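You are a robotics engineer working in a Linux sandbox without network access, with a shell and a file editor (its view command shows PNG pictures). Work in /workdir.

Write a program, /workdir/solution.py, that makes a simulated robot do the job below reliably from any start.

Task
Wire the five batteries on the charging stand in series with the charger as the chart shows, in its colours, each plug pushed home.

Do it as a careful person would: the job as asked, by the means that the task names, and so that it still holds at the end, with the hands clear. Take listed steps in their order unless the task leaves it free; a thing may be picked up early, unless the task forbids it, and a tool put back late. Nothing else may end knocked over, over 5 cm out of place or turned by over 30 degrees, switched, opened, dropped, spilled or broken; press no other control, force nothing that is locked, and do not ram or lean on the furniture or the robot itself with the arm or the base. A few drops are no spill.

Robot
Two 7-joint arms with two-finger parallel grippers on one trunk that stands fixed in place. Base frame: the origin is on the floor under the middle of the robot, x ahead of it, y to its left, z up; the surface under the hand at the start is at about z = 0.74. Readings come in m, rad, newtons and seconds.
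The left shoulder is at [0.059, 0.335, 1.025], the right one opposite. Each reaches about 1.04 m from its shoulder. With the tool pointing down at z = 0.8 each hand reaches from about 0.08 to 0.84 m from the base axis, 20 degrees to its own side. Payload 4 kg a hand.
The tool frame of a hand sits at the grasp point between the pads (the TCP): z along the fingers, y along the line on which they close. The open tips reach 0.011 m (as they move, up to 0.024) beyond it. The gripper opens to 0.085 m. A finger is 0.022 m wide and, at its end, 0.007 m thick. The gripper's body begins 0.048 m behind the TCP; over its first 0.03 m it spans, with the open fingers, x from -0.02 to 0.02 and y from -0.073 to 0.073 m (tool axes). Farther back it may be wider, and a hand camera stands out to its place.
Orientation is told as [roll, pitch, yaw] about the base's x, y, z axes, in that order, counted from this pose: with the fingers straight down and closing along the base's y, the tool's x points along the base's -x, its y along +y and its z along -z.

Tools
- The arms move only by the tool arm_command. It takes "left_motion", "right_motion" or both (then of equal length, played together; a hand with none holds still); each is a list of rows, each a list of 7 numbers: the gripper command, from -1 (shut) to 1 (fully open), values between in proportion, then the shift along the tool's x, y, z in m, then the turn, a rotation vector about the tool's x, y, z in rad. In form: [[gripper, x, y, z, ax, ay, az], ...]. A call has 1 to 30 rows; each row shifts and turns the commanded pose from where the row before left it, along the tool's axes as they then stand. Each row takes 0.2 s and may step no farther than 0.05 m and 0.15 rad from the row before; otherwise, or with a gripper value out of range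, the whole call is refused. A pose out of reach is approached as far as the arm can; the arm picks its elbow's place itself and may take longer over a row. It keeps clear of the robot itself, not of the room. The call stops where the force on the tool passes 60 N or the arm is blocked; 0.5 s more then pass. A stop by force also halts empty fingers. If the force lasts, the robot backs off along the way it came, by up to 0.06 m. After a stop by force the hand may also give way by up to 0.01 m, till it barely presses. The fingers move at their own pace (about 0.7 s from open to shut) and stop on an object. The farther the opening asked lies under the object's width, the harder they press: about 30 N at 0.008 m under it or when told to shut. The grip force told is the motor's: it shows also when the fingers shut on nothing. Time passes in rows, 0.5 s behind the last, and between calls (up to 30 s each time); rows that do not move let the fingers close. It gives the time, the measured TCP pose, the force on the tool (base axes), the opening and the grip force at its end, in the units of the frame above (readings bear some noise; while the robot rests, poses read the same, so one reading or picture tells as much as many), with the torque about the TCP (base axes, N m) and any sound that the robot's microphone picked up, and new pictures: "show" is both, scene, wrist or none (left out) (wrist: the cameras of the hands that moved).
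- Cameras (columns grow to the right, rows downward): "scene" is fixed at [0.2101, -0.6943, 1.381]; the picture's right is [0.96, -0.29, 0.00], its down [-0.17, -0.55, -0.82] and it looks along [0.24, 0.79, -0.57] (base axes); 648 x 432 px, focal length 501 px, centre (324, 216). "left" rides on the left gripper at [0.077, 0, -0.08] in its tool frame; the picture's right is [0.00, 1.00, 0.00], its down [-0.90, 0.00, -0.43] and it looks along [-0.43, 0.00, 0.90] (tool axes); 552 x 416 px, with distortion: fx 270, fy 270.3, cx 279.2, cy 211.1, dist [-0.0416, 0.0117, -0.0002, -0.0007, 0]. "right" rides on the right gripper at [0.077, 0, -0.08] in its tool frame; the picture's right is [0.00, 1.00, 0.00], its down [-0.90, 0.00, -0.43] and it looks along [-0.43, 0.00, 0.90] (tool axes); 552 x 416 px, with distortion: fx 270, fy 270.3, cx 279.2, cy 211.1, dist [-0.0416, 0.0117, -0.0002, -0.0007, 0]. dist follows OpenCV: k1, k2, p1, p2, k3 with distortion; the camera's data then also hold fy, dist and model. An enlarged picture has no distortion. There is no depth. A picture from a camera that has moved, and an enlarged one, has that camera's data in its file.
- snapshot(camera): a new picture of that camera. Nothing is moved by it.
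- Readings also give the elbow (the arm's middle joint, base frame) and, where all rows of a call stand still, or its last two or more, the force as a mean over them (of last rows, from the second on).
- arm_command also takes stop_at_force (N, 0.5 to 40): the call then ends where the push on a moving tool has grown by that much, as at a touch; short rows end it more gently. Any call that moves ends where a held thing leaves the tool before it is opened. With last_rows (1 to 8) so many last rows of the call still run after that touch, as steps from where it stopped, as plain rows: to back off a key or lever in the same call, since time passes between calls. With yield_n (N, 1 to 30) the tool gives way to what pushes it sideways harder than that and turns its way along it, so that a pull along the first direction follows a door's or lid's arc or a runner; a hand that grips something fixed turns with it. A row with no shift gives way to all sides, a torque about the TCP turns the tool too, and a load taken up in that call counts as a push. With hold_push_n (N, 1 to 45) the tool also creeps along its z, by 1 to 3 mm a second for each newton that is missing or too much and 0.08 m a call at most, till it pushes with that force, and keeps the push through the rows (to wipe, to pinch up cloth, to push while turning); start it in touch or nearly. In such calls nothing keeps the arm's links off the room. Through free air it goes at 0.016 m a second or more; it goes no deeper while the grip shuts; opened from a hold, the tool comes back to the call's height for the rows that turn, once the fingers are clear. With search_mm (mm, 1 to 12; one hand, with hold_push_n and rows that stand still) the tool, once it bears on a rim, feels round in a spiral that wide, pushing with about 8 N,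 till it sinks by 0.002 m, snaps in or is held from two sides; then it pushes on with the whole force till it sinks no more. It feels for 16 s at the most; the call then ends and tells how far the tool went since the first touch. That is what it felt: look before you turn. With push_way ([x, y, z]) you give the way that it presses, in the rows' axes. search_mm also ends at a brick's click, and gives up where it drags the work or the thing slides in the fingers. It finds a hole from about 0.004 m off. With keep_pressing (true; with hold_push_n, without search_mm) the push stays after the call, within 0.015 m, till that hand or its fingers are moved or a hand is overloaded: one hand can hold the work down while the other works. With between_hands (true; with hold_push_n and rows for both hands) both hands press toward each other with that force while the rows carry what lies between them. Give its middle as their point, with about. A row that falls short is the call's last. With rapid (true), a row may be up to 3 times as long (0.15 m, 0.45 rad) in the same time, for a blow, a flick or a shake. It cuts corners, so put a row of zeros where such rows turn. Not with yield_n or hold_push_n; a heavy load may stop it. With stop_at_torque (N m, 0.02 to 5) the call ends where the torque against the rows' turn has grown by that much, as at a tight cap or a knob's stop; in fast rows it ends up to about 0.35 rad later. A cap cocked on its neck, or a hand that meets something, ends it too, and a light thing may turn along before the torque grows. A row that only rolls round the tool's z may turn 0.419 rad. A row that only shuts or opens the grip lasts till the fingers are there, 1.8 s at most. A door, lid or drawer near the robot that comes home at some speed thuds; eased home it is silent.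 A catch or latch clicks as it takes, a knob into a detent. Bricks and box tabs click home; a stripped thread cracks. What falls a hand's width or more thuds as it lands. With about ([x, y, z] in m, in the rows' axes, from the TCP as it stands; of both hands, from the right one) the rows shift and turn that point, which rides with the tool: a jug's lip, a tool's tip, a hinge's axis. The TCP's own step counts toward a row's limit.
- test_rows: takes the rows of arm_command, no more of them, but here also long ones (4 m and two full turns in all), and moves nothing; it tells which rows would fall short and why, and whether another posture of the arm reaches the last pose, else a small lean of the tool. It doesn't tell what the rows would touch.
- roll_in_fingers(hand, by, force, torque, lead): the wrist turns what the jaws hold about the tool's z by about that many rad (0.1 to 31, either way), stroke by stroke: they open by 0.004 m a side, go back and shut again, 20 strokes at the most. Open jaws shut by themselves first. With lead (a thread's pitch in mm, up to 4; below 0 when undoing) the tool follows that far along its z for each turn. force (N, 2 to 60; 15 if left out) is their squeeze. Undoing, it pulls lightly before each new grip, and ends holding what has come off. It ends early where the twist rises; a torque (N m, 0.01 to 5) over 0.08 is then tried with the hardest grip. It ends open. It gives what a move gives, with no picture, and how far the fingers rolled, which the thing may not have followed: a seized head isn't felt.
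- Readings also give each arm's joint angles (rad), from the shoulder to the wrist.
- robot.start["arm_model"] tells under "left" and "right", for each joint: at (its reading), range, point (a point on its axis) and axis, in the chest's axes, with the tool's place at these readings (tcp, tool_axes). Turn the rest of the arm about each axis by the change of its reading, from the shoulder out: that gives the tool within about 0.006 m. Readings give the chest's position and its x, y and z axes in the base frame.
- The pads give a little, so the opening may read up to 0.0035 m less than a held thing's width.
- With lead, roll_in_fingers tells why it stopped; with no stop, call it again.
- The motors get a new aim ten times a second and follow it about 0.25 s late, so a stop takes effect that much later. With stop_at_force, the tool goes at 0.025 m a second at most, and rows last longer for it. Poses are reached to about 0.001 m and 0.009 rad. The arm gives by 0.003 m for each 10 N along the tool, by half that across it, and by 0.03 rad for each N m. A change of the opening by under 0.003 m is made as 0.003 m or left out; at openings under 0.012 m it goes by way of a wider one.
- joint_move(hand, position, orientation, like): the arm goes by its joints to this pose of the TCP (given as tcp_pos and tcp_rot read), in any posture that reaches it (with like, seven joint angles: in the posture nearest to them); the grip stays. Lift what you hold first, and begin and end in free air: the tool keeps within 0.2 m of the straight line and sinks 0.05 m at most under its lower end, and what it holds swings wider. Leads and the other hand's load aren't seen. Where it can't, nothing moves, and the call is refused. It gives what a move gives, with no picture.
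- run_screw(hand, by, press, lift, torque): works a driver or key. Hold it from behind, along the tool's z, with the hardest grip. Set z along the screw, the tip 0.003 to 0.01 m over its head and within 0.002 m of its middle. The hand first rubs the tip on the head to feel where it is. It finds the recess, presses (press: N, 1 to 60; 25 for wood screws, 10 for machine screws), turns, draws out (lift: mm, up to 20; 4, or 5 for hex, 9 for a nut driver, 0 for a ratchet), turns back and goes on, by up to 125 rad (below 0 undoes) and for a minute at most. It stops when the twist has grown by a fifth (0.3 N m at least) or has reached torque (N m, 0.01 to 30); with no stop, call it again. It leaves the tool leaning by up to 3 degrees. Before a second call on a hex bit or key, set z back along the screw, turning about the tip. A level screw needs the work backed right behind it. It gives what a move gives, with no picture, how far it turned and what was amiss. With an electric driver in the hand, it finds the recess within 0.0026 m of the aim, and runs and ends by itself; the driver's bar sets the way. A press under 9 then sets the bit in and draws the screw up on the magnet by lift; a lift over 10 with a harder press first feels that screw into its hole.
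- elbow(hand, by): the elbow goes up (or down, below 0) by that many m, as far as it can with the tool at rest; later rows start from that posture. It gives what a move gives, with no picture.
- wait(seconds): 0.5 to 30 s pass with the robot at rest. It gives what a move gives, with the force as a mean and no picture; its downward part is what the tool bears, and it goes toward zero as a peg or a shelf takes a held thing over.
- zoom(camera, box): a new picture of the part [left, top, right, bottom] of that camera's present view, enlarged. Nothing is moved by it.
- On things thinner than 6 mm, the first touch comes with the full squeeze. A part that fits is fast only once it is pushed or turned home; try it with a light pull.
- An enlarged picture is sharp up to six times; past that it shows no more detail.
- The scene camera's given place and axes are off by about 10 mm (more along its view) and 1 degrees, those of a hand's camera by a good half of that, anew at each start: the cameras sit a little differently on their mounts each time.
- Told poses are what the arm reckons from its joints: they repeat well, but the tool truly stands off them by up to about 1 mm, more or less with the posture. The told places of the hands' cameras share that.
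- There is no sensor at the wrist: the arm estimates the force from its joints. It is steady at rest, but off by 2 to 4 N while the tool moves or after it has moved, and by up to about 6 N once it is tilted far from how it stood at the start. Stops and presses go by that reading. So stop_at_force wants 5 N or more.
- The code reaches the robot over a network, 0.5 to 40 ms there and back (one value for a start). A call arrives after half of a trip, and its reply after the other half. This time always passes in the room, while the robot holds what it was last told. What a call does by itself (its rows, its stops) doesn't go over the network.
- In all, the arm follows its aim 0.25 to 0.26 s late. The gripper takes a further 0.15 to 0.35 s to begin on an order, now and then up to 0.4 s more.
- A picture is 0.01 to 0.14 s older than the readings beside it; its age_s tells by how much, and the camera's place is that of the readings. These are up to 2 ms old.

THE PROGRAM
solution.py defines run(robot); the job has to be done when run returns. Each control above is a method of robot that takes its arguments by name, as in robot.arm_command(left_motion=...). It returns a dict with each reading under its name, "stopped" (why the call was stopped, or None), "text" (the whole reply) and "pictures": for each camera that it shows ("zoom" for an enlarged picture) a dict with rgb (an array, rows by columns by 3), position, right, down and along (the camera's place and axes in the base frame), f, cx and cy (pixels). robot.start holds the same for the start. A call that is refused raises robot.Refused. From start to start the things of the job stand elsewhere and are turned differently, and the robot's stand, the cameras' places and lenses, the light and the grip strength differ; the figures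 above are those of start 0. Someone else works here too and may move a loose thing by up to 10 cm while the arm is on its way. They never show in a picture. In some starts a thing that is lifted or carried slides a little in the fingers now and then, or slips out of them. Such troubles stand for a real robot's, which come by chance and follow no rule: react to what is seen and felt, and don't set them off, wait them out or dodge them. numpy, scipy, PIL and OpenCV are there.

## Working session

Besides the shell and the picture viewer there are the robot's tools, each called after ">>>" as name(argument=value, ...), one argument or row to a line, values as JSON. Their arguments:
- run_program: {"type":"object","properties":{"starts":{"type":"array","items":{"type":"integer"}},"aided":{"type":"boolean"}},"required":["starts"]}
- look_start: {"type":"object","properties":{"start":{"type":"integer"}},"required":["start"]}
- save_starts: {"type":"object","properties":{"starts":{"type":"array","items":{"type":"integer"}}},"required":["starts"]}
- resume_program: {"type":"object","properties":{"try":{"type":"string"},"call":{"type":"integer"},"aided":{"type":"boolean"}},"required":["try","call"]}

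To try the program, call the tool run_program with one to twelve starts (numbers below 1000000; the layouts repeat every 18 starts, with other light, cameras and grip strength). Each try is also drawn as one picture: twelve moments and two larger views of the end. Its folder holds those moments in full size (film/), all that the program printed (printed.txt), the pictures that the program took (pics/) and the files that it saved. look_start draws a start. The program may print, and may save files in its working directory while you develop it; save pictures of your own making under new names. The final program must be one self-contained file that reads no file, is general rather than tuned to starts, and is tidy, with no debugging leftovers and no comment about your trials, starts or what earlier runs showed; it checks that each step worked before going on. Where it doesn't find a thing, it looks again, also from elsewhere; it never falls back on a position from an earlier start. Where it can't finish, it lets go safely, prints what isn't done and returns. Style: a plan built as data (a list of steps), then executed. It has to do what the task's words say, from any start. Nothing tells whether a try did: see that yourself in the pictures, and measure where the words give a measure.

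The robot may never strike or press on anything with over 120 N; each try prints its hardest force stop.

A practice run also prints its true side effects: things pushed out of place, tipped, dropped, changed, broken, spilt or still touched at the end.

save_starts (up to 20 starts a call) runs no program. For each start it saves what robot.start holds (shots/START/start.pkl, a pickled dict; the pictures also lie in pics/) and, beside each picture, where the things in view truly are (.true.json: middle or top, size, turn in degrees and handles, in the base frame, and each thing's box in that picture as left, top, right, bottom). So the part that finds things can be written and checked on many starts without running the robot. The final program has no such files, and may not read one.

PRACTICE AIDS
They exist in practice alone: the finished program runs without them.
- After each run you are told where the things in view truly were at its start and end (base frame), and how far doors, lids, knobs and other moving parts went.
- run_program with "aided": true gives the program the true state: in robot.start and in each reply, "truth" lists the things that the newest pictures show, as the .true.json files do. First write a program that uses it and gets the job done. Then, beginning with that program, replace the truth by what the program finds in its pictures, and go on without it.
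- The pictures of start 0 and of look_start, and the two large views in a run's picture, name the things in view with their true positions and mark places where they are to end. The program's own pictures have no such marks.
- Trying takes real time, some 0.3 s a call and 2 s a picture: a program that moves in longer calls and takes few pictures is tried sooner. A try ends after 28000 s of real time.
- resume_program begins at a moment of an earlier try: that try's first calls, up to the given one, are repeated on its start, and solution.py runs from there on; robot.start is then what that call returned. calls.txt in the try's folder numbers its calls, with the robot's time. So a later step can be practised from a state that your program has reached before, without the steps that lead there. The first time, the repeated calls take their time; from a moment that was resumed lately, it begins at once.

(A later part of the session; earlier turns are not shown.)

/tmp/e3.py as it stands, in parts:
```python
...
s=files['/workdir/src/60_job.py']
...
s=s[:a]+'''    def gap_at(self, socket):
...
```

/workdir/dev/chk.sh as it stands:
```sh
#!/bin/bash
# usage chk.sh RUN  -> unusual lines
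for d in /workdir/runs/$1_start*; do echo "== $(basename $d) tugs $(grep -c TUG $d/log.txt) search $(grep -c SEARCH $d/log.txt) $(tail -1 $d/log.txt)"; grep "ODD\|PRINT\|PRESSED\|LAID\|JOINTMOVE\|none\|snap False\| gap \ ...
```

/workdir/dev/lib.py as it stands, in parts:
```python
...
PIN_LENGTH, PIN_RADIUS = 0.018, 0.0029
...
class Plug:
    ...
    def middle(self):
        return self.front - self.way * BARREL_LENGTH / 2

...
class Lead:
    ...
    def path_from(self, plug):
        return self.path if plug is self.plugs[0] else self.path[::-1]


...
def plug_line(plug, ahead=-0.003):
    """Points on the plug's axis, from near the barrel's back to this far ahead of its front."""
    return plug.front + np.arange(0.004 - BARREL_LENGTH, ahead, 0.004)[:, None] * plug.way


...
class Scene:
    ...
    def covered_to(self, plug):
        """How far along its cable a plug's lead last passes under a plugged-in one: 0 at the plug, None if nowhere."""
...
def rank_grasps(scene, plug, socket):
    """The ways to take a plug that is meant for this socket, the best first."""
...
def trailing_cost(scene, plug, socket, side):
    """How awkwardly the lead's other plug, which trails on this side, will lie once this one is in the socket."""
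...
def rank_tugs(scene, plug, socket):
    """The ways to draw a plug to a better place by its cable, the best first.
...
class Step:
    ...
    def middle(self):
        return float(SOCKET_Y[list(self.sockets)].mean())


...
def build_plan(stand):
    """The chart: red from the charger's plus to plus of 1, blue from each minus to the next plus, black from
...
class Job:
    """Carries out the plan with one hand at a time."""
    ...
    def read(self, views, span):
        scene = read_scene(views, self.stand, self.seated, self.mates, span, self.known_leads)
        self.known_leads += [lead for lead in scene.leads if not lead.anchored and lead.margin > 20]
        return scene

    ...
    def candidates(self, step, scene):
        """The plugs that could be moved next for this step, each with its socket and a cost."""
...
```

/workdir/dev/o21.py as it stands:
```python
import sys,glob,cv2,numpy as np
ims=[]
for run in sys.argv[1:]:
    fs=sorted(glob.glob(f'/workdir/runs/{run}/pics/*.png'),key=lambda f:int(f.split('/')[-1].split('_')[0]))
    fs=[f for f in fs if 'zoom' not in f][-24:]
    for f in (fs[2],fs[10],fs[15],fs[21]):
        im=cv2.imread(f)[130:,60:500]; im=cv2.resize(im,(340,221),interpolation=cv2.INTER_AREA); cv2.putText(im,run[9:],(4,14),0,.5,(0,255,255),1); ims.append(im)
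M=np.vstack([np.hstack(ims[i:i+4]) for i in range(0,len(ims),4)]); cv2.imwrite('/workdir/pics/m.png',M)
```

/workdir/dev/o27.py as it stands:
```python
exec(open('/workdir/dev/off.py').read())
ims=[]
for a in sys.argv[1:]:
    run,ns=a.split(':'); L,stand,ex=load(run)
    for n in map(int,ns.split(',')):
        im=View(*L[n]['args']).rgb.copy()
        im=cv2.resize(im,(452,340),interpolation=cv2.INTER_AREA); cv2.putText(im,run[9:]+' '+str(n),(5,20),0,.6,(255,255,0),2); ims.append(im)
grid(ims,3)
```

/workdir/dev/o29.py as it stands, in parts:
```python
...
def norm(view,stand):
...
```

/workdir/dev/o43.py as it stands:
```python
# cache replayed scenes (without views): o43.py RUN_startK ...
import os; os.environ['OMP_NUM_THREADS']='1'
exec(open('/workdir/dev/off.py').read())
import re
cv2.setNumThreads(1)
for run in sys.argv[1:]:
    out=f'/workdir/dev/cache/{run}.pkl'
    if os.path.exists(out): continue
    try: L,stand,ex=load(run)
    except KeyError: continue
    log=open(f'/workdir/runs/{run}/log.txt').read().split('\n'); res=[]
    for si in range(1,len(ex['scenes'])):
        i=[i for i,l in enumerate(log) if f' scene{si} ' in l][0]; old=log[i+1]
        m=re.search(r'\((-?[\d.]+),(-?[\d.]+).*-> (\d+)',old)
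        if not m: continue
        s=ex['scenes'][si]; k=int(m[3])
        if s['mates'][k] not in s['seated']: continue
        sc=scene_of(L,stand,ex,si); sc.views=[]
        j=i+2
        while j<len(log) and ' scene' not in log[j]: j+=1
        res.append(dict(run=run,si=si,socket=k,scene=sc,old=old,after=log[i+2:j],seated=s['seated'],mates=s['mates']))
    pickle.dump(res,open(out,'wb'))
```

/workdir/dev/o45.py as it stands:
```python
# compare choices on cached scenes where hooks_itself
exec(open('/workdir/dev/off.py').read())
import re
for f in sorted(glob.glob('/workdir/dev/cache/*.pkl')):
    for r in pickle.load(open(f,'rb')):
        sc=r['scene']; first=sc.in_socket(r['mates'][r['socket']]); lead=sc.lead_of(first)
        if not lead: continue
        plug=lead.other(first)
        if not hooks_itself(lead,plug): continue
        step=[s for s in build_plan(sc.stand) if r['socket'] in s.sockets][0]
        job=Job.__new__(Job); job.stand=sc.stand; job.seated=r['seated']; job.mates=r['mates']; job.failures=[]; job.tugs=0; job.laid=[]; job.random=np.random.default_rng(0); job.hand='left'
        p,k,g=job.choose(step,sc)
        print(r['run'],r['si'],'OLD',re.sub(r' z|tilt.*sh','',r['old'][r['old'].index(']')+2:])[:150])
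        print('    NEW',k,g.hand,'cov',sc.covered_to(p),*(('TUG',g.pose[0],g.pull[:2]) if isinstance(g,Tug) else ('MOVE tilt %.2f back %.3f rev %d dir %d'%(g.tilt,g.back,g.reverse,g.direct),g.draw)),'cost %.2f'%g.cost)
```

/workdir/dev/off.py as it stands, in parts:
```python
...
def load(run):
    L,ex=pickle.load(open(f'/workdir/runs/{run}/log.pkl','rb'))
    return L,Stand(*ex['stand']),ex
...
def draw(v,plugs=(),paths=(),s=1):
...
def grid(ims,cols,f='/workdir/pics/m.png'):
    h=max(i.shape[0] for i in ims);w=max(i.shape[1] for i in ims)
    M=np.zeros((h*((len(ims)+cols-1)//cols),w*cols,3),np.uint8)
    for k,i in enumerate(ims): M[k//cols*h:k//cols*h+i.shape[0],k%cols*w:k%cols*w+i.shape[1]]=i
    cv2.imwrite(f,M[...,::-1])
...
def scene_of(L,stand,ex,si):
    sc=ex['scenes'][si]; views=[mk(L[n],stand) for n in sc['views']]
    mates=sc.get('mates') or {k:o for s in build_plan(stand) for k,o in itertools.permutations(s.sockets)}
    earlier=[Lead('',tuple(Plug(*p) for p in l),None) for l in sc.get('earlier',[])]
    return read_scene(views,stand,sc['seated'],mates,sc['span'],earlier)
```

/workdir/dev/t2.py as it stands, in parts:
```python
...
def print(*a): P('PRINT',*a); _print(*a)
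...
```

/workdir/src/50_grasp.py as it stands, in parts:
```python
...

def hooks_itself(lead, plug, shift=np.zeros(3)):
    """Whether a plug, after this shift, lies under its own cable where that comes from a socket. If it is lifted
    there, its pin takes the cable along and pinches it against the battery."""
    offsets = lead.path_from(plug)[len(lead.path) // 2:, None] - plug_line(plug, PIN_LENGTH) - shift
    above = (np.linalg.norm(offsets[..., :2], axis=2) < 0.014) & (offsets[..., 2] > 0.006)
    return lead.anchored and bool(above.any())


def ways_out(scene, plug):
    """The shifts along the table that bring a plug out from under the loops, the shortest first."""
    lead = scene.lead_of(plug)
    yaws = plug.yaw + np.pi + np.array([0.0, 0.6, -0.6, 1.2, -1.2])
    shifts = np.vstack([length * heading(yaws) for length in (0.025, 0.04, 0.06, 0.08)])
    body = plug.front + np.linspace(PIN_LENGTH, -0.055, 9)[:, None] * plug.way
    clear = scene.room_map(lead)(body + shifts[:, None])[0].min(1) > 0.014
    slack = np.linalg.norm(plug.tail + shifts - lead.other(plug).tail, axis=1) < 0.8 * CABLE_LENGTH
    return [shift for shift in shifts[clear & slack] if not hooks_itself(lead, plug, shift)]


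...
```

```bash
cd /workdir; bash dev/chk.sh 030 130; for r in 32090 33008; do grep "MOVE\|TUG" runs/030_start$r/log.txt | grep -- "-> [57] " | cut -c1-175; echo; done; python3 dev/o21.py 030_start32090 030_start33008 030_start33062 030_start33079
```

```text
== 030_start31136 tugs 4 search 0 [ 827s c469 v127] real 1261
== 030_start32090 tugs 5 search 1 [1014s c556 v138] real 1482
[ 467s c223 v47]   ODD r err [ 2.3 -0.7 16. ] F [-1.4 -1.9  7.2] op 0.0136 gf 35.0 stopped in row 3 (right hand): the force on the
[ 473s c225 v47]   ODD r err [ 0.1  0.8 -3.8] F [-2.2 -0.3  0.9] op 0.0227 gf 0.1   [0.63, 0.846, -0.251, 1.328, 0.414, 1.154, 0.7
[ 478s c226 v47] LAID
[ 478s c226 v47] PRINT The blue plug for minus of battery 3: the plug did not snap home. Looking again.
[ 525s c246 v51] LAID
== 030_start33008 tugs 2 search 0 [ 751s c442 v121] real 1202
== 030_start33026 tugs 5 search 0 [ 854s c484 v132] real 1356
== 030_start33044 tugs 2 search 2 [ 746s c440 v121] real 1165
== 030_start33062 tugs 2 search 1 [ 755s c442 v122] real 1226
== 030_start33079 tugs 3 search 2 [ 844s c484 v127] real 1278
[ 219s c125 v34]   ODD l err [ 0.3 -1.3  3.4] F [-3.2  3.1  7.6] op 0.0235 gf 0.1   [0.328, 1.005, -0.557, 1.323, 0.761, 0.897, 1.
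[ 222s c127 v34]   ODD l err [  3.    0.4 -22.4] F [-1.5  1.1  1.4] op 0.0 gf 34.6 stopped in row 3 (left hand): the force on the 
[ 233s c132 v34] PRINT The blue plug for minus of battery 3: the plug did not come up freely with the fingers. Looking again.
[ 260s c143 v37]   ODD l err [3.8 2.6 0. ] F [ 5.4  5.7 -0.1] op 0.0027 gf 42.5   [0.792, 0.955, -0.4, 1.361, 0.78, 0.974, 1.229]
[ 265s c145 v37]   ODD l err [  8.3   7.3 -14.3] F [ 3.   3.4 -1.8] op 0.0227 gf 0.1 stopped in row 9 (left hand): the force on th
[ 266s c146 v37]   ODD l err [ 6.2  4.4 -1. ] F [11.2  6.2 -4.2] op 0.0227 gf 0.1   [0.803, 0.887, -0.421, 1.333, 0.74, 1.073, 1.2
[ 272s c147 v37]   ODD l err [-8.3 -5.9  1.9] F [-0.6  1.9 -1.8] op 0.0227 gf 0.1   [0.801, 0.742, -0.496, 1.201, 0.646, 1.306, 1.
== 030_start33084 tugs 4 search 1 [ 869s c499 v129] real 1281
[ 269s c145 v37]   ODD r err [-0.8  0.7  3.1] F [-1.  -1.4  2.9] op 0.0213 gf 0.4   [0.836, 1.031, -0.742, 1.546, 1.342, 0.97, 1.2
[ 272s c147 v37]   ODD r err [-0.2 -0.7 -3. ] F [ 1.1 -3.1 -2.6] op 0.0135 gf 25.4   [0.841, 0.983, -0.756, 1.58, 1.319, 0.988, 1.
[ 501s c278 v56]   ODD r err [ 65.4 143.4   2.5] F [ 4.3  1.2 -1.4] op 0.0032 gf 25.6 stopped in row 8 (right hand): the force on 
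[ 533s c294 v60]   ODD r err [  0.7  -0.  -22.1] F [-1.9 -0.6 -6.8] op 0.0135 gf 26.0 stopped in row 11 (right hand): the force on
[ 535s c295 v60]   ODD r err [-0.1 -1.5 -3.2] F [  1.2  -2.7 -14.2] op 0.0135 gf 26.2   [1.279, 0.632, 0.902, 2.077, 2.121, -0.391
[ 537s c296 v60]   ODD r err [ 10.  153.9  -2.7] F [  2.7   3.7 -12.2] op 0.0135 gf 25.9 stopped in row 6 (right hand): the force 
[ 538s c297 v60]   ODD r err [  9.5 148.4  -4.2] F [  3.1   5.5 -11.9] op 0.0135 gf 25.4 stopped in row 6 (right hand): the force 
[ 540s c298 v60]   ODD r err [-1.8 -7.5 -1.6] F [-2.8 -3.9 -8.4] op 0.0135 gf 25.9   [1.283, 0.656, 0.937, 2.042, 2.161, -0.429, 0
[ 542s c299 v60]   ODD r err [ 1.3 -6.5 61.7] F [-2.1 -4.7 -0.5] op 0.0135 gf 25.5 stopped in row 6 (right hand): the force on the
[ 543s c300 v60]   ODD r err [ 1.6 -7.6 58.6] F [ 0.2 -5.8 -1.1] op 0.014 gf 25.2 stopped in row 4 (right hand): the force on the 
[ 544s c301 v60]   ODD r err [-1.4  1.1 -4.6] F [ 0.1 -6.4 -7.7] op 0.014 gf 25.5   [1.264, 0.656, 0.911, 2.042, 2.147, -0.414, 0.
[ 546s c302 v60]   ODD r err [ 54.7 145.7  -5.3] F [ 1.6  2.7 -6.7] op 0.014 gf 25.3 stopped in row 7 (right hand): the force on t
[ 548s c303 v60]   ODD r err [ 50.3 139.8  -7.1] F [  2.8   6.7 -10.5] op 0.014 gf 25.7 stopped in row 6 (right hand): the force o
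[ 552s c305 v60]   ODD r err [-2.8 -7.   0.9] F [-0.3 -1.5 -1. ] op 0.0227 gf 0.2   [1.501, 0.586, 1.185, 2.114, 2.293, -0.503, 0.
[ 555s c306 v60] LAID
[ 555s c306 v60] PRINT The black plug for minus of the charger: the hand does not get there. Looking again.
[ 559s c308 v60] JOINTMOVE right [0.307, 0.571, 1.395, 1.468, 2.583, -1.573, -0.14]
[ 574s c309 v60]   ODD r err [-2.4  1.2  2.8] F [ 0.6 -1.1  2.1] op 0.0853 gf 0.1   [0.286, 0.646, -0.494, 1.248, 0.098, 1.471, 2.
[ 638s c335 v66]   ODD r err [2.1 4.  0.9] F [3.8 6.  0.7] op 0.0035 gf 26.0   [-0.197, 0.628, -0.372, 2.29, -0.162, 0.04, 0.967]
[ 643s c337 v66]   ODD r err [-1.  -2.6 -1.4] F [0.8 0.9 0. ] op 0.0235 gf 0.0   [-0.267, 0.475, -0.405, 2.29, -0.162, 0.202, 0.96
== 030_start33097 tugs 6 search 0 [ 885s c503 v136] real 1352
[ 324s c153 v42]   ODD l err [ 0.2 -1.2  4.6] F [-2.4  0.6  5.8] op 0.0209 gf 0.1   [0.749, 0.949, -0.361, 1.41, 0.74, 0.976, 1.03
[ 327s c155 v42]   ODD l err [-0.4  1.  -4.2] F [ 0.1 -0.5 -0.8] op 0.0241 gf 0.1   [0.766, 0.859, -0.401, 1.368, 0.682, 1.11, 1.0
[ 327s c155 v42] PRINT The blue plug for minus of battery 3: something is in the way of the fingers. Looking again.
== 030_start33104 tugs 2 search 3 [ 782s c442 v119] real 1158
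[   3s c2 v0] JOINTMOVE right [1.81, -0.579, 1.796, 1.48, 0.562, 1.524, 1.943]
[ 236s c112 v29]   ODD r err [ 3.9 -5.3  7.5] F [-0.4 -0.6  0.4] op 0.0229 gf 0.1   [-0.056, 0.588, -0.682, 1.765, 0.792, 0.827, 2
[ 457s c239 v49]   ODD r err [-3.4 -0.8  0.2] F [-0.9 -0.5  0.8] op 0.0232 gf 0.0   [-0.562, 0.607, -0.918, 1.922, 0.897, 0.703, 2
== 030_start33124 tugs 4 search 0 [ 832s c470 v125] real 1271
[ 400s c209 v48]   ODD l err [-1.4 -0.5  2.9] F [0.  0.7 4.3] op 0.0216 gf 0.9   [0.949, 0.993, -0.442, 1.405, 1.047, 0.883, 1.319
== 030_start33149 tugs 2 search 0 [ 720s c448 v123] real 1111
[ 462s c260 v56]   ODD r err [33.4 64.8  3.9] F [2.8 1.1 0.6] op 0.0039 gf 31.0 stopped in row 10 (right hand): the force on the t
[ 492s c274 v59]   ODD r err [24.7 22.7  1.9] F [ 5.1  1.4 -0.8] op 0.0031 gf 30.7 stopped in row 18 (right hand): the force on th
[ 497s c276 v59]   ODD r err [-1.4  0.5 -3.2] F [ 4.5  0.7 -2.9] op 0.0237 gf 0.9   [-0.161, 0.616, -0.496, 1.937, 0.44, 0.698, 2.
[ 499s c277 v59]   ODD r err [   4.4    4.  -104.1] F [ 5.6  2.8 -6.4] op 0.0239 gf 1.9 stopped in row 7 (right hand): the force o
[ 501s c278 v59]   ODD r err [  7.5   5.7 -96.5] F [ 7.3  3.  -7.8] op 0.0239 gf 2.5 stopped in row 4 (right hand): the force on t
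[ 504s c279 v59]   ODD r err [-3.  -1.5  1.9] F [0.5 0.3 0.8] op 0.0231 gf 0.1   [-0.115, 0.703, -0.445, 1.946, 0.511, 0.604, 2.23
[ 683s c419 v113] gap 10 blue 1.1
[ 685s c422 v115] gap 10 blue 1.0
[ 703s c435 v115] PRESSED 10 2
[ 181s c94 v30] MOVE 2.8s blu(0.531,-0.026,0.747 y-20 p0 s0.91) -> 7 left cov None tilt 0.30 back 0.017 w 0.024 sh 0.0000 rev 0 dir 1 cost 0.02 
[ 224s c118 v34] TUG 3.0s blu(0.610,0.050,0.747 y23 p0 s0.78) -> 5 left cov 0.025 pinch [0.5276 0.0082 0.765 ] pull [-0.0919 -0.0919  0.    ] yaw 0.52 cost 3.48
[ 262s c132 v37] TUG 2.1s blu(0.566,0.037,0.747 y17 p0 s0.82) -> 5 left cov 0.0 pinch [0.4971 0.0165 0.765 ] pull [-0.0919 -0.0919  0.    ] yaw 0.18 cost 2.59
[ 298s c146 v40] TUG 3.2s blu(0.528,-0.040,0.747 y-67 p0 s0.81) -> 5 right cov 0.065 pinch [ 0.4833 -0.0367  0.7716] pull [0.037  0.0153 0.    ] yaw 3.60 cost 4.45
[ 344s c161 v43] TUG 1.7s blu(0.528,-0.036,0.747 y-91 p0 s0.82) -> 5 right cov 0.105 pinch [0.4825 0.0107 0.765 ] pull [ 0.0153 -0.037   0.    ] yaw 4.61 cost 4.95
[ 386s c177 v46] MOVE 0.4s blu(0.514,-0.045,0.747 y-79 p-10 s0.83) -> 5 right cov None tilt 0.23 back 0.021 w 0.021 sh 0.0015 rev 0 dir 1 cost 1.26 DRAW [-0.0246  0.0045]
[ 484s c232 v50] MOVE 1.7s blu(0.501,-0.041,0.759 y-84 p26 s0.83) -> 5 right cov None tilt 0.05 back 0.021 w 0.021 sh 0.0015 rev 0 dir 0 cost 3.98 
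[ 530s c252 v54] MOVE 0.3s blu(0.446,0.001,0.754 y80 p14 s0.86) -> 5 left cov None tilt 0.56 back 0.017 w 0.024 sh 0.0000 rev 0 dir 1 cost -0.01 

[ 176s c93 v30] MOVE 3.1s blu(0.532,-0.026,0.747 y-21 p0 s0.88) -> 7 left cov None tilt 0.30 back 0.017 w 0.024 sh 0.0000 rev 0 dir 1 cost 0.02 
[ 219s c116 v34] TUG 3.0s blu(0.611,0.051,0.747 y24 p0 s0.77) -> 5 left cov 0.025 pinch [0.528  0.0095 0.765 ] pull [-0.0919 -0.0919  0.    ] yaw 0.58 cost 3.26
[ 258s c130 v37] MOVE 0.4s blu(0.480,-0.075,0.747 y-133 p0 s0.91) -> 5 right cov 0.125 tilt 0.30 back 0.017 w 0.024 sh 0.0000 rev 0 dir 1 cost 1.01 
```

View /workdir/pics/m.png

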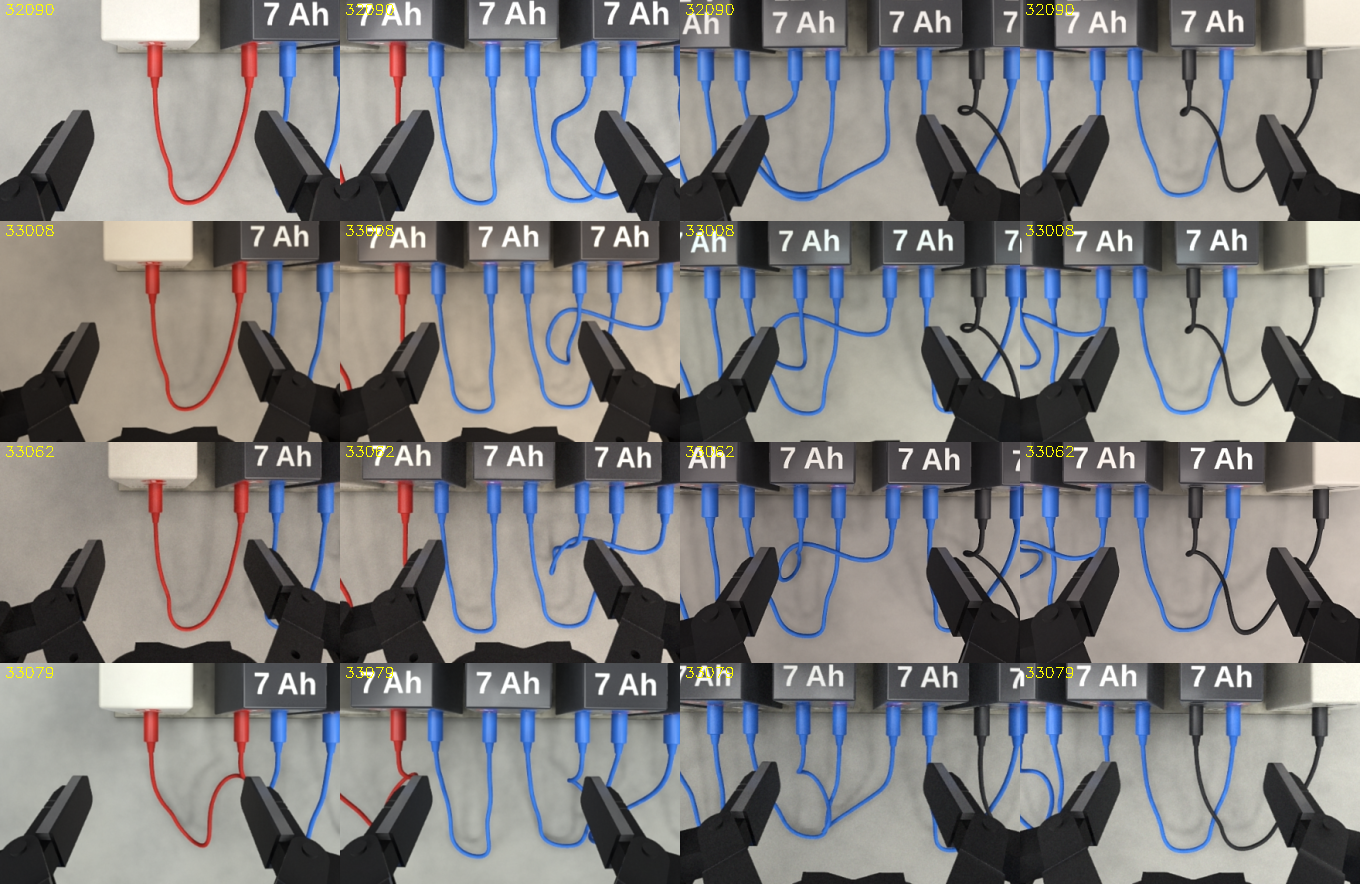

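```bash
cd /workdir; grep -n "gap [37] \|gap 8 " runs/030_start33079/log.txt; grep -n "gap 8 " runs/030_start33084/log.txt; grep -A14 "386s c177 v46\] MOVE" runs/030_start32090/log.txt | cut -c1-130; grep -B1 -A3 "MOVE.*-> 11" runs/030_start33084/log.txt | cut -c1-260 | head -12; python3 dev/o27.py 030_start32090:43,44,46,47,48,50
```

```text
165:[ 795s c431 v93] gap 3 blue 0.0
166:[ 798s c434 v95] gap 3 blue 0.0
173:[ 819s c456 v109] gap 7 blue 0.0
174:[ 821s c459 v111] gap 7 blue 0.0
175:[ 824s c462 v113] gap 8 blue 0.0
176:[ 826s c465 v115] gap 8 blue 0.0
181:[ 849s c477 v115] gap 8 blue 0.0
182:[ 851s c480 v117] gap 8 blue 0.0
[ 386s c177 v46] MOVE 0.4s blu(0.514,-0.045,0.747 y-79 p-10 s0.83) -> 5 right cov None tilt 0.23 back 0.021 w 0.021 sh 0.0015 rev 
[ 397s c179 v47] again [-0.2  0.1  0. ] -0.03 0.60
[ 401s c182 v47]   mv r err [ 0.1 -0.2  0.3] F [-0.3 -0.7  1.1] op 0.014 gf 34.4   
[ 417s c190 v47]   mv r err [-16.5   1.3  -3.2] F [-1.   0.9  0.4] op 0.014 gf 35.0 stopped in row 5 (right hand): the force on th
[ 433s c191 v47]   mv r err [0. 0. 0.] F [-1.3  1.3  0.6] op 0.0136 gf 34.7 stopped in row 3 (right hand): it sank and bears again
[ 433s c191 v47] SEARCH time: 433.3 / left_tcp_pos: [0.4411, 0.5388, 1.06] / left_tcp_rot: [0.002, 0.002, 1.201] / left_ft_force: 
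[ 434s c192 v47]   mv r err [-3.8  0.1 -0.3] F [-8.3 -1.2  3.5] op 0.0136 gf 35.3   
[ 435s c193 v47]   mv r err [-7.7  1.  -1.8] F [-12.4  -2.3   2.8] op 0.0136 gf 35.3   
[ 436s c194 v47]   mv r err [-11.6   2.5  -2.9] F [-18.5  -2.4   3.4] op 0.0136 gf 34.7   
[ 436s c195 v47]   mv r err [-14.3   4.1  -4.4] F [-21.7  -1.6   1.5] op 0.0136 gf 34.8   
[ 437s c196 v47]   mv r err [-15.4   5.2  -5.1] F [-22.   -0.7   1.3] op 0.0136 gf 35.1   
[ 438s c197 v47]   mv r err [-16.4   6.   -5.8] F [-22.5   0.9   0.8] op 0.0136 gf 34.2   
[ 438s c198 v47]   mv r err [-17.    5.8  -5.9] F [-23.9   0.1   0.6] op 0.0136 gf 33.9   
[ 439s c199 v47]   mv r err [-17.    6.2  -6.1] F [-23.4   0.4  -0.2] op 0.0136 gf 34.8   
[ 440s c200 v47]   mv r err [-17.3   6.5  -5.9] F [-23.6   0.2   0.2] op 0.0136 gf 34.8   
[ 515s c287 v59] scene11 5.0s @9-bla(0.519,-0.071,0.747 y11 p0 s0.77) m99 LONE []
[ 515s c287 v59] MOVE 1.8s bla(0.519,-0.071,0.747 y11 p0 s0.77) -> 11 right cov 0.115 tilt 0.42 back 0.017 w 0.026 sh 0.0040 rev 0 dir 1 cost 9.92 
[ 525s c289 v60] again [-0.2 -0.6  0. ] 0.02 0.77
[ 529s c292 v60]   mv r err [ 0.2 -0.1 -0.3] F [-0.1 -0.4 -2.5] op 0.0135 gf 25.9   
[ 533s c294 v60]   ODD r err [  0.7  -0.  -22.1] F [-1.9 -0.6 -6.8] op 0.0135 gf 26.0 stopped in row 11 (right hand): the force on the tool changed by as mu  [1.216, 0.654, 0.817, 2.084, 2.044, -0.344, 0.616]
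--
[ 694s c358 v72] scene15 5.4s @9-bla(0.459,-0.233,0.747 y-53 p0 s0.90) m101 LONE []
[ 694s c358 v72] MOVE 0.5s bla(0.459,-0.233,0.747 y-53 p0 s0.90) -> 11 right cov None tilt 0.30 back 0.017 w 0.024 sh 0.0000 rev 0 dir 1 cost -0.08 
[ 703s c360 v73] again [ 0.4 -0.2  0. ] 0.01 0.82
[ 707s c363 v73]   mv r err [ 0.3 -0.1  0.3] F [-0.8 -2.2  0.1] op 0.014 gf 25.9   
[ 720s c370 v73]   mv r err [-4.2  0.7 -0.4] F [-8.3 -1.6  2. ] op 0.014 gf 25.7   
```

View /workdir/pics/m.png

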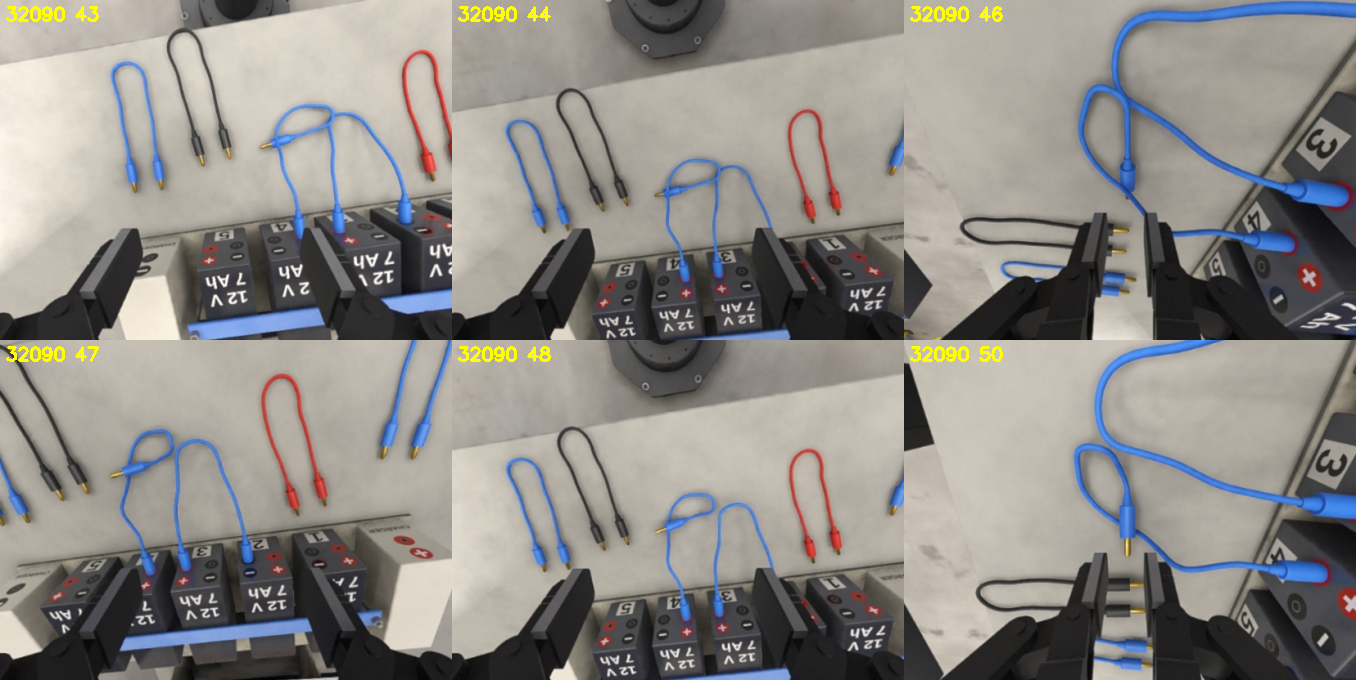

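```bash
cd /workdir; python3 - <<'EOF'
exec(open('/workdir/dev/off.py').read())
ims=[]
for run,si in [('030_start32090',4),('030_start33097',3),('030_start33084',10)]:
    L,stand,ex=load(run); log=open(f'/workdir/runs/{run}/log.txt').read().split('\n')
    for l in log:
        if 'MOVE' in l or 'TUG' in l: pass
    i=[i for i,l in enumerate(log) if f' scene{si} ' in l][0]; old=log[i+1]; print(run,old[:150])
    m=re.search(r'\((-?[\d.]+),(-?[\d.]+).*-> (\d+)',old)
    step=[s for s in build_plan(stand) if int(m[3]) in s.sockets][0]; step.near=float(m[2])-stand.middle[1]
    sc=scene_of(L,stand,ex,si)
    job=Job.__new__(Job); job.stand=stand; job.seated=ex['scenes'][si]['seated']; job.mates=ex['scenes'][si]['mates']; job.failures=[]; job.tugs=0; job.laid=[]; job.random=np.random.default_rng(0); job.hand='left'
    for plug,socket,cost in job.candidates(step,sc):
        g=rank_grasps(sc,plug,socket)[0]; t=rank_tugs(sc,plug,socket)[0]
        print('  ',plug.front,socket,'cost %.2f'%cost,'trail %.2f'%trailing_cost(sc,plug,socket,-1 if socket==step.sockets[0] else 1),'cov',sc.covered_to(plug),'grasp %.2f'%g.cost,g.direct,g.draw,'tug %.2f'%t.cost)
    ims.append(draw(sc.views[1],sc.plugs,[l.path for l in sc.leads],1)[:, :])
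grid(ims,3)
EOF
grep "MOVE\|TUG" runs/030_start33097/log.txt | head -11 | cut -c1-175;  grep "MOVE\|TUG" runs/030_start33084/log.txt | sed -n 7,17p | cut -c1-175
```

```text
030_start32090 [ 181s c94 v30] MOVE 2.8s blu(0.531,-0.026,0.747 y-20 p0 s0.91) -> 7 left cov None tilt 0.30 back 0.017 w 0.024 sh 0.0000 rev 0 dir 1 cost 0.02 
   [0.548  0.0175 0.747 ] 5 cost 1.22 trail 0.37 cov 0.035 grasp 12.49 True None tug 1.00
   [ 0.5315 -0.0259  0.747 ] 7 cost 3.08 trail 2.23 cov None grasp -0.02 True None tug 0.25
030_start33097 [ 152s c93 v29] TUG 3.0s blu(0.571,-0.044,0.747 y-34 p0 s0.86) -> 5 left cov 0.01 pinch [0.4661 0.0193 0.7648] pull [-0.1201 -0.0497  0.    ] yaw -0.3
   [ 0.5714 -0.0444  0.7468] 5 cost 0.36 trail 0.33 cov 0.01 grasp 12.62 True None tug 1.43
   [ 0.5593 -0.0812  0.7468] 7 cost 2.13 trail 2.11 cov None grasp 1.45 True None tug 0.67
030_start33084 [ 488s c273 v56] TUG 1.4s bla(0.519,-0.078,0.747 y3 p0 s0.74) -> 11 right cov 0.11 pinch [ 0.4281 -0.0835  0.7724] pull [-0.0651 -0.1571  0.    ] yaw 
[  74s c45 v21] MOVE 1.6s blu(0.573,0.013,0.747 y26 p0 s0.88) -> 6 left cov None tilt 0.30 back 0.017 w 0.024 sh 0.0000 rev 0 dir 1 cost 0.01 
[ 114s c70 v25] MOVE 0.4s blu(0.575,0.078,0.747 y43 p0 s0.89) -> 4 left cov None tilt 0.30 back 0.017 w 0.024 sh 0.0000 rev 0 dir 1 cost -0.02 
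[ 152s c93 v29] TUG 3.0s blu(0.571,-0.044,0.747 y-34 p0 s0.86) -> 5 left cov 0.01 pinch [0.4661 0.0193 0.7648] pull [-0.1201 -0.0497  0.    ] yaw -0.37 cost 1.43
[ 192s c107 v32] TUG 3.6s blu(0.469,-0.047,0.747 y-10 p0 s0.86) -> 5 left cov None pinch [ 0.3691 -0.0269  0.7648] pull [ 0.0153 -0.037   0.    ] yaw -0.07 cost 3.25
[ 228s c121 v35] TUG 5.0s blu(0.483,-0.054,0.747 y4 p0 s0.82) -> 5 left cov None pinch [ 0.3705 -0.0593  0.7648] pull [-0.0153 -0.037   0.    ] yaw 0.07 cost 3.18
[ 265s c135 v38] TUG 5.3s blu(0.463,-0.065,0.747 y13 p0 s0.84) -> 5 left cov None pinch [ 0.3155 -0.1006  0.7648] pull [ 0.0495 -0.0495  0.    ] yaw 0.47 cost 4.21
[ 307s c149 v41] MOVE 2.3s blu(0.480,-0.055,0.747 y37 p0 s0.92) -> 5 left cov None tilt 0.30 back 0.017 w 0.021 sh 0.0015 rev 0 dir 1 cost 2.42 
[ 332s c161 v45] MOVE 3.4s blu(0.479,-0.055,0.747 y38 p0 s0.92) -> 5 right cov None tilt 0.20 back 0.021 w 0.021 sh 0.0015 rev 0 dir 1 cost 1.84 
[ 384s c186 v49] MOVE 0.3s blu(0.567,-0.103,0.747 y-48 p0 s0.87) -> 7 right cov 0.105 tilt 0.30 back 0.017 w 0.024 sh 0.0000 rev 0 dir 1 cost 1.31 
[ 425s c210 v53] MOVE 0.7s blu(0.503,0.201,0.747 y-2 p0 s0.92) -> 3 left cov None tilt 0.30 back 0.017 w 0.024 sh 0.0000 rev 0 dir 1 cost -0.03 
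[ 467s c234 v57] MOVE 0.4s blu(0.512,0.249,0.747 y71 p0 s0.92) -> 2 left cov None tilt 0.30 back 0.017 w 0.024 sh 0.0000 rev 0 dir 1 cost -0.05 
[ 354s c198 v44] MOVE 0.7s blu(0.427,-0.222,0.747 y-15 p0 s0.81) -> 8 right cov None tilt 0.20 back 0.017 w 0.024 sh 0.0000 rev 0 dir 1 cost 0.07 
[ 394s c223 v48] MOVE 0.6s blu(0.412,-0.243,0.747 y-56 p0 s0.84) -> 10 right cov None tilt 0.30 back 0.017 w 0.024 sh 0.0000 rev 0 dir 1 cost -0.06 
[ 434s c246 v52] MOVE 1.5s bla(0.376,-0.096,0.747 y43 p0 s0.74) -> 9 left cov 0.0 tilt 0.42 back 0.021 w 0.021 sh 0.0015 rev 0 dir 1 cost 0.72 DRAW [-0.0247 -0.004 ]
[ 488s c273 v56] TUG 1.4s bla(0.519,-0.078,0.747 y3 p0 s0.74) -> 11 right cov 0.11 pinch [ 0.4281 -0.0835  0.7724] pull [-0.0651 -0.1571  0.    ] yaw -0.20 cost 16.23
[ 515s c287 v59] MOVE 1.8s bla(0.519,-0.071,0.747 y11 p0 s0.77) -> 11 right cov 0.115 tilt 0.42 back 0.017 w 0.026 sh 0.0040 rev 0 dir 1 cost 9.92 
[ 559s c308 v60] JOINTMOVE right [0.307, 0.571, 1.395, 1.468, 2.583, -1.573, -0.14]
[ 585s c316 v63] TUG 1.4s bla(0.519,-0.049,0.747 y19 p0 s0.86) -> 11 right cov 0.115 pinch [ 0.3722 -0.1274  0.7645] pull [ 0.0707 -0.0707  0.    ] yaw 2.01 cost 16.26
[ 619s c330 v66] TUG 1.4s bla(0.517,-0.048,0.747 y31 p0 s0.87) -> 11 right cov 0.1 pinch [ 0.3893 -0.1426  0.7667] pull [ 0.0383 -0.0924  0.    ] yaw 2.26 cost 15.60
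[ 656s c344 v69] TUG 2.0s bla(0.435,-0.052,0.747 y76 p-3 s0.81) -> 11 right cov 0.045 pinch [ 0.4119 -0.1511  0.7646] pull [-0.   -0.13  0.  ] yaw 1.64 cost 3.22
[ 694s c358 v72] MOVE 0.5s bla(0.459,-0.233,0.747 y-53 p0 s0.90) -> 11 right cov None tilt 0.30 back 0.017 w 0.024 sh 0.0000 rev 0 dir 1 cost -0.08 
[ 734s c383 v76] MOVE 1.8s red(0.428,0.241,0.747 y8 p0 s0.94) -> 0 left cov None tilt 0.20 back 0.017 w 0.024 sh 0.0000 rev 0 dir 1 cost 0.02 Traceback (most recent call last):
  File "<stdin>", line 13, in <module>
IndexError: list index out of range
```

View /workdir/pics/m.png

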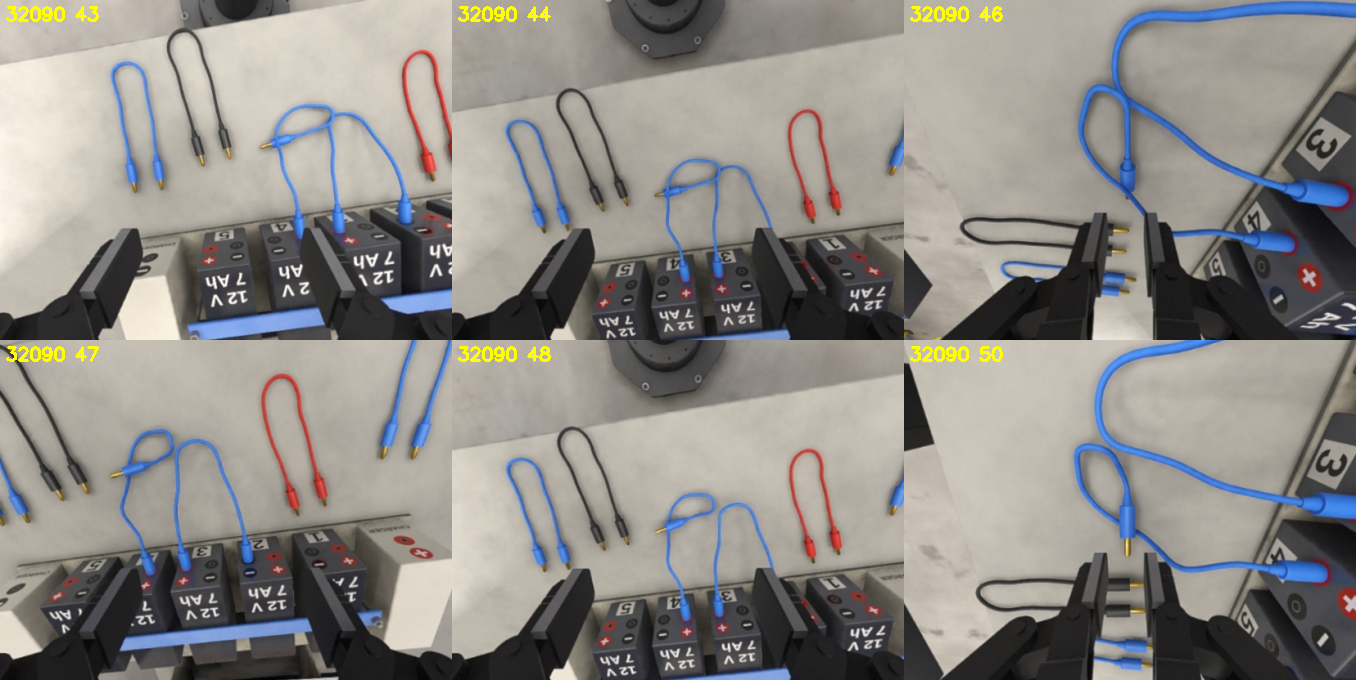

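```bash
cd /workdir; cp -r src dev/src_v030; python3 - <<'EOF'
def sub(p,old,new):
    s=open(p).read(); assert s.count(old)==1,old; open(p,'w').write(s.replace(old,new))
p='src/50_grasp.py'
s=open(p).read(); a=s.index('def hooks_itself'); b=s.index('def ways_out')
open(p,'w').write(s[:a]+'''def hooks_itself(lead, plug, shift=np.zeros(3)):
    """Whether a plug lies under its own cable where that comes from a socket, and is not clear of it after this
    shift. If it is lifted there, its pin takes the cable along and pinches it against the battery."""
    offsets = lead.path_from(plug)[len(lead.path) // 2:, None] - plug_line(plug, PIN_LENGTH)
    near, still_near = [np.linalg.norm((offsets - by)[..., :2], axis=2) < 0.014 for by in (0.0, shift)]
    return lead.anchored and bool((near & (offsets[..., 2] > 0.004)).any() and still_near.any())


'''+s[b:])
EOF
awk 'length>120' src/*.py; ls runs | grep "^030_start" | sort -r > /tmp/rl; (awk 'NR%2==0' /tmp/rl | xargs python3 dev/o43.py > /tmp/a.log 2>&1 &); awk 'NR%2==1' /tmp/rl | xargs python3 dev/o43.py; sleep 45; cat /tmp/a.log; ls dev/cache | grep -c ^030; python3 dev/o45.py
```

```text
12
026_start21006 23 OLD TUG 1.7s bla(0.519,-0.258,0.747 y-29 p0 s0.83) -> 9 left cov None pinch [ 0.452  -0.2187  0.7673] pull [-0.0919 -0.0919  0.    ] yaw -0.52 cost 2.17
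    NEW 9 left cov None TUG [ 0.452  -0.2187  0.7673] [-0.1201  0.0497] cost 2.92
026_start21006 27 OLD MOVE 0.5s bla(0.446,-0.176,0.746 y20 p0 s0.75) -> 9 right cov None  0.0000 rev 0 dir 1 cost 0.17 
    NEW 9 left cov None MOVE tilt 0.30 back 0.017 rev 0 dir 1 [-0.0561 -0.0213  0.    ] cost 0.66
028_start31115 10 OLD TUG 2.2s bla(0.569,-0.173,0.746 y19 p0 s0.75) -> 11 right cov 0.055 pinch [ 0.4118 -0.1845  0.7896] pull [ 0.0707 -0.0707  0.    ] yaw 1.13 cost 13.24
    NEW 11 right cov 0.055 TUG [ 0.4118 -0.1845  0.7896] [ 0.0707 -0.0707] cost 13.24
028_start31136 7 OLD MOVE 0.3s blu(0.515,-0.043,0.748 y-71 p0 s0.78) -> 5 right cov None  0.0000 rev 0 dir 1 cost 0.06 
    NEW 5 right cov None MOVE tilt 0.30 back 0.017 rev 0 dir 1 [-0.0477  0.0364  0.    ] cost 0.55
029_start32090 7 OLD MOVE 3.4s blu(0.545,-0.024,0.747 y-62 p0 s0.81) -> 5 right cov 0.075  0.0000 rev 0 dir 1 cost 3.26 
    NEW 5 left cov 0.075 TUG [0.468  0.0309 0.7651] [-0.0153 -0.037 ] cost 4.12
030_start31136 7 OLD TUG 2.1s blu(0.542,-0.023,0.747 y-62 p0 s0.81) -> 5 right cov 0.075 pinch [ 0.4636 -0.0093  0.7646] pull [0.037  0.0153 0.    ] yaw 4.28 cost 4.05
    NEW 5 left cov 0.075 TUG [0.466  0.0287 0.7646] [-0.0153 -0.037 ] cost 3.90
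030_start31136 8 OLD MOVE 0.6s blu(0.519,-0.037,0.747 y-89 p-15 s0.76) -> 5 right cov None  0.0000 rev 0 dir 1 cost 0.77 DRAW [-0.0562  0.0211]
    NEW 5 left cov None MOVE tilt 0.04 back 0.021 rev 0 dir 1 [-0.0562  0.0211  0.    ] cost 0.76
030_start32090 7 OLD TUG 3.2s blu(0.528,-0.040,0.747 y-67 p0 s0.81) -> 5 right cov 0.065 pinch [ 0.4833 -0.0367  0.7716] pull [0.037  0.0153 0.    ] yaw 3.60 cost 4.45
    NEW 5 left cov 0.065 TUG [ 0.4612 -0.0065  0.765 ] [ 0.0268 -0.0647] cost 4.36
030_start32090 8 OLD TUG 1.7s blu(0.528,-0.036,0.747 y-91 p0 s0.82) -> 5 right cov 0.105 pinch [0.4825 0.0107 0.765 ] pull [ 0.0153 -0.037   0.    ] yaw 4.61 cost 4.95
    NEW 5 left cov 0.105 TUG [0.4835 0.0204 0.765 ] [-0.   -0.04] cost 4.75
030_start32090 9 OLD MOVE 0.4s blu(0.514,-0.045,0.747 y-79 p-10 s0.83) -> 5 right cov None  0.0015 rev 0 dir 1 cost 1.26 DRAW [-0.0246  0.0045]
    NEW 5 right cov None MOVE tilt 0.23 back 0.021 rev 0 dir 1 [-0.059   0.0108  0.    ] cost 1.44
030_start33026 7 OLD TUG 2.4s blu(0.528,-0.032,0.747 y-64 p0 s0.79) -> 5 left cov 0.06 pinch [ 0.463  -0.0214  0.7685] pull [0.037  0.0153 0.    ] yaw 2.28 cost 3.94
    NEW 5 left cov 0.06 TUG [ 0.4671 -0.0261  0.7694] [0.037  0.0153] cost 3.79
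030_start33026 8 OLD TUG 3.4s blu(0.528,-0.035,0.747 y-65 p0 s0.84) -> 5 left cov 0.055 pinch [0.4593 0.0064 0.7651] pull [-0.   -0.04  0.  ] yaw 4.66 cost 4.08
    NEW 5 left cov 0.055 TUG [0.4593 0.0064 0.7651] [-0.   -0.04] cost 3.98
030_start33026 9 OLD MOVE 0.4s blu(0.546,-0.057,0.747 y-47 p0 s0.77) -> 5 left cov None  0.0000 rev 0 dir 1 cost 0.81 DRAW [-0.0405  0.0442]
    NEW 5 left cov None MOVE tilt 0.42 back 0.021 rev 0 dir 1 [-0.0405  0.0442  0.    ] cost 0.81
030_start33149 10 OLD TUG 1.7s bla(0.568,-0.170,0.747 y23 p0 s0.78) -> 11 right cov 0.05 pinch [ 0.4723 -0.198   0.7665] pull [-0.0383 -0.0924  0.    ] yaw -0.06 cost 13.22
    NEW 11 right cov 0.05 TUG [ 0.4723 -0.198   0.7665] [-0.0383 -0.0924] cost 13.22
```

```bash
cd /workdir; python3 dev/o27.py 030_start33084:49,50,54,57,61,64 030_start33149:53,54,57; grep "MOVE\|TUG" runs/030_start33149/log.txt | sed -n 9,13p | cut -c1-175; grep "scene9 " runs/030_start33084/log.txt | cut -c1-400
```

```text
[ 406s c232 v52] MOVE 2.2s bla(0.449,-0.113,0.747 y8 p0 s0.82) -> 9 right cov None tilt 0.30 back 0.017 w 0.024 sh 0.0000 rev 0 dir 1 cost 0.03 
[ 447s c255 v56] TUG 1.7s bla(0.568,-0.170,0.747 y23 p0 s0.78) -> 11 right cov 0.05 pinch [ 0.4723 -0.198   0.7665] pull [-0.0383 -0.0924  0.    ] yaw -0.06 cost 13.22
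[ 477s c269 v59] TUG 1.4s bla(0.569,-0.216,0.747 y-6 p0 s0.83) -> 11 right cov 0.11 pinch [ 0.5082 -0.2059  0.7645] pull [-0.0707 -0.0707  0.    ] yaw 0.24 cost 14.53
[ 520s c288 v62] MOVE 1.7s bla(0.497,-0.299,0.747 y-59 p0 s0.87) -> 11 right cov 0.09 tilt 0.30 back 0.017 w 0.024 sh 0.0000 rev 0 dir 1 cost 2.12 
[ 561s c313 v66] MOVE 0.7s red(0.509,0.194,0.747 y-14 p0 s0.90) -> 0 left cov None tilt 0.30 back 0.017 w 0.024 sh 0.0000 rev 0 dir 1 cost -0.08 
[ 434s c246 v52] scene9 6.1s bla(0.393,-0.135,0.750 y5 p6 s0.77)-bla(0.376,-0.096,0.747 y43 p0 s0.74) m103 LONE ['blu(0.529,0.045,0.820 y-22 p27 s0.80)', 'blu(0.512,0.147,0.801 y-172 p7 s0.64)']
```

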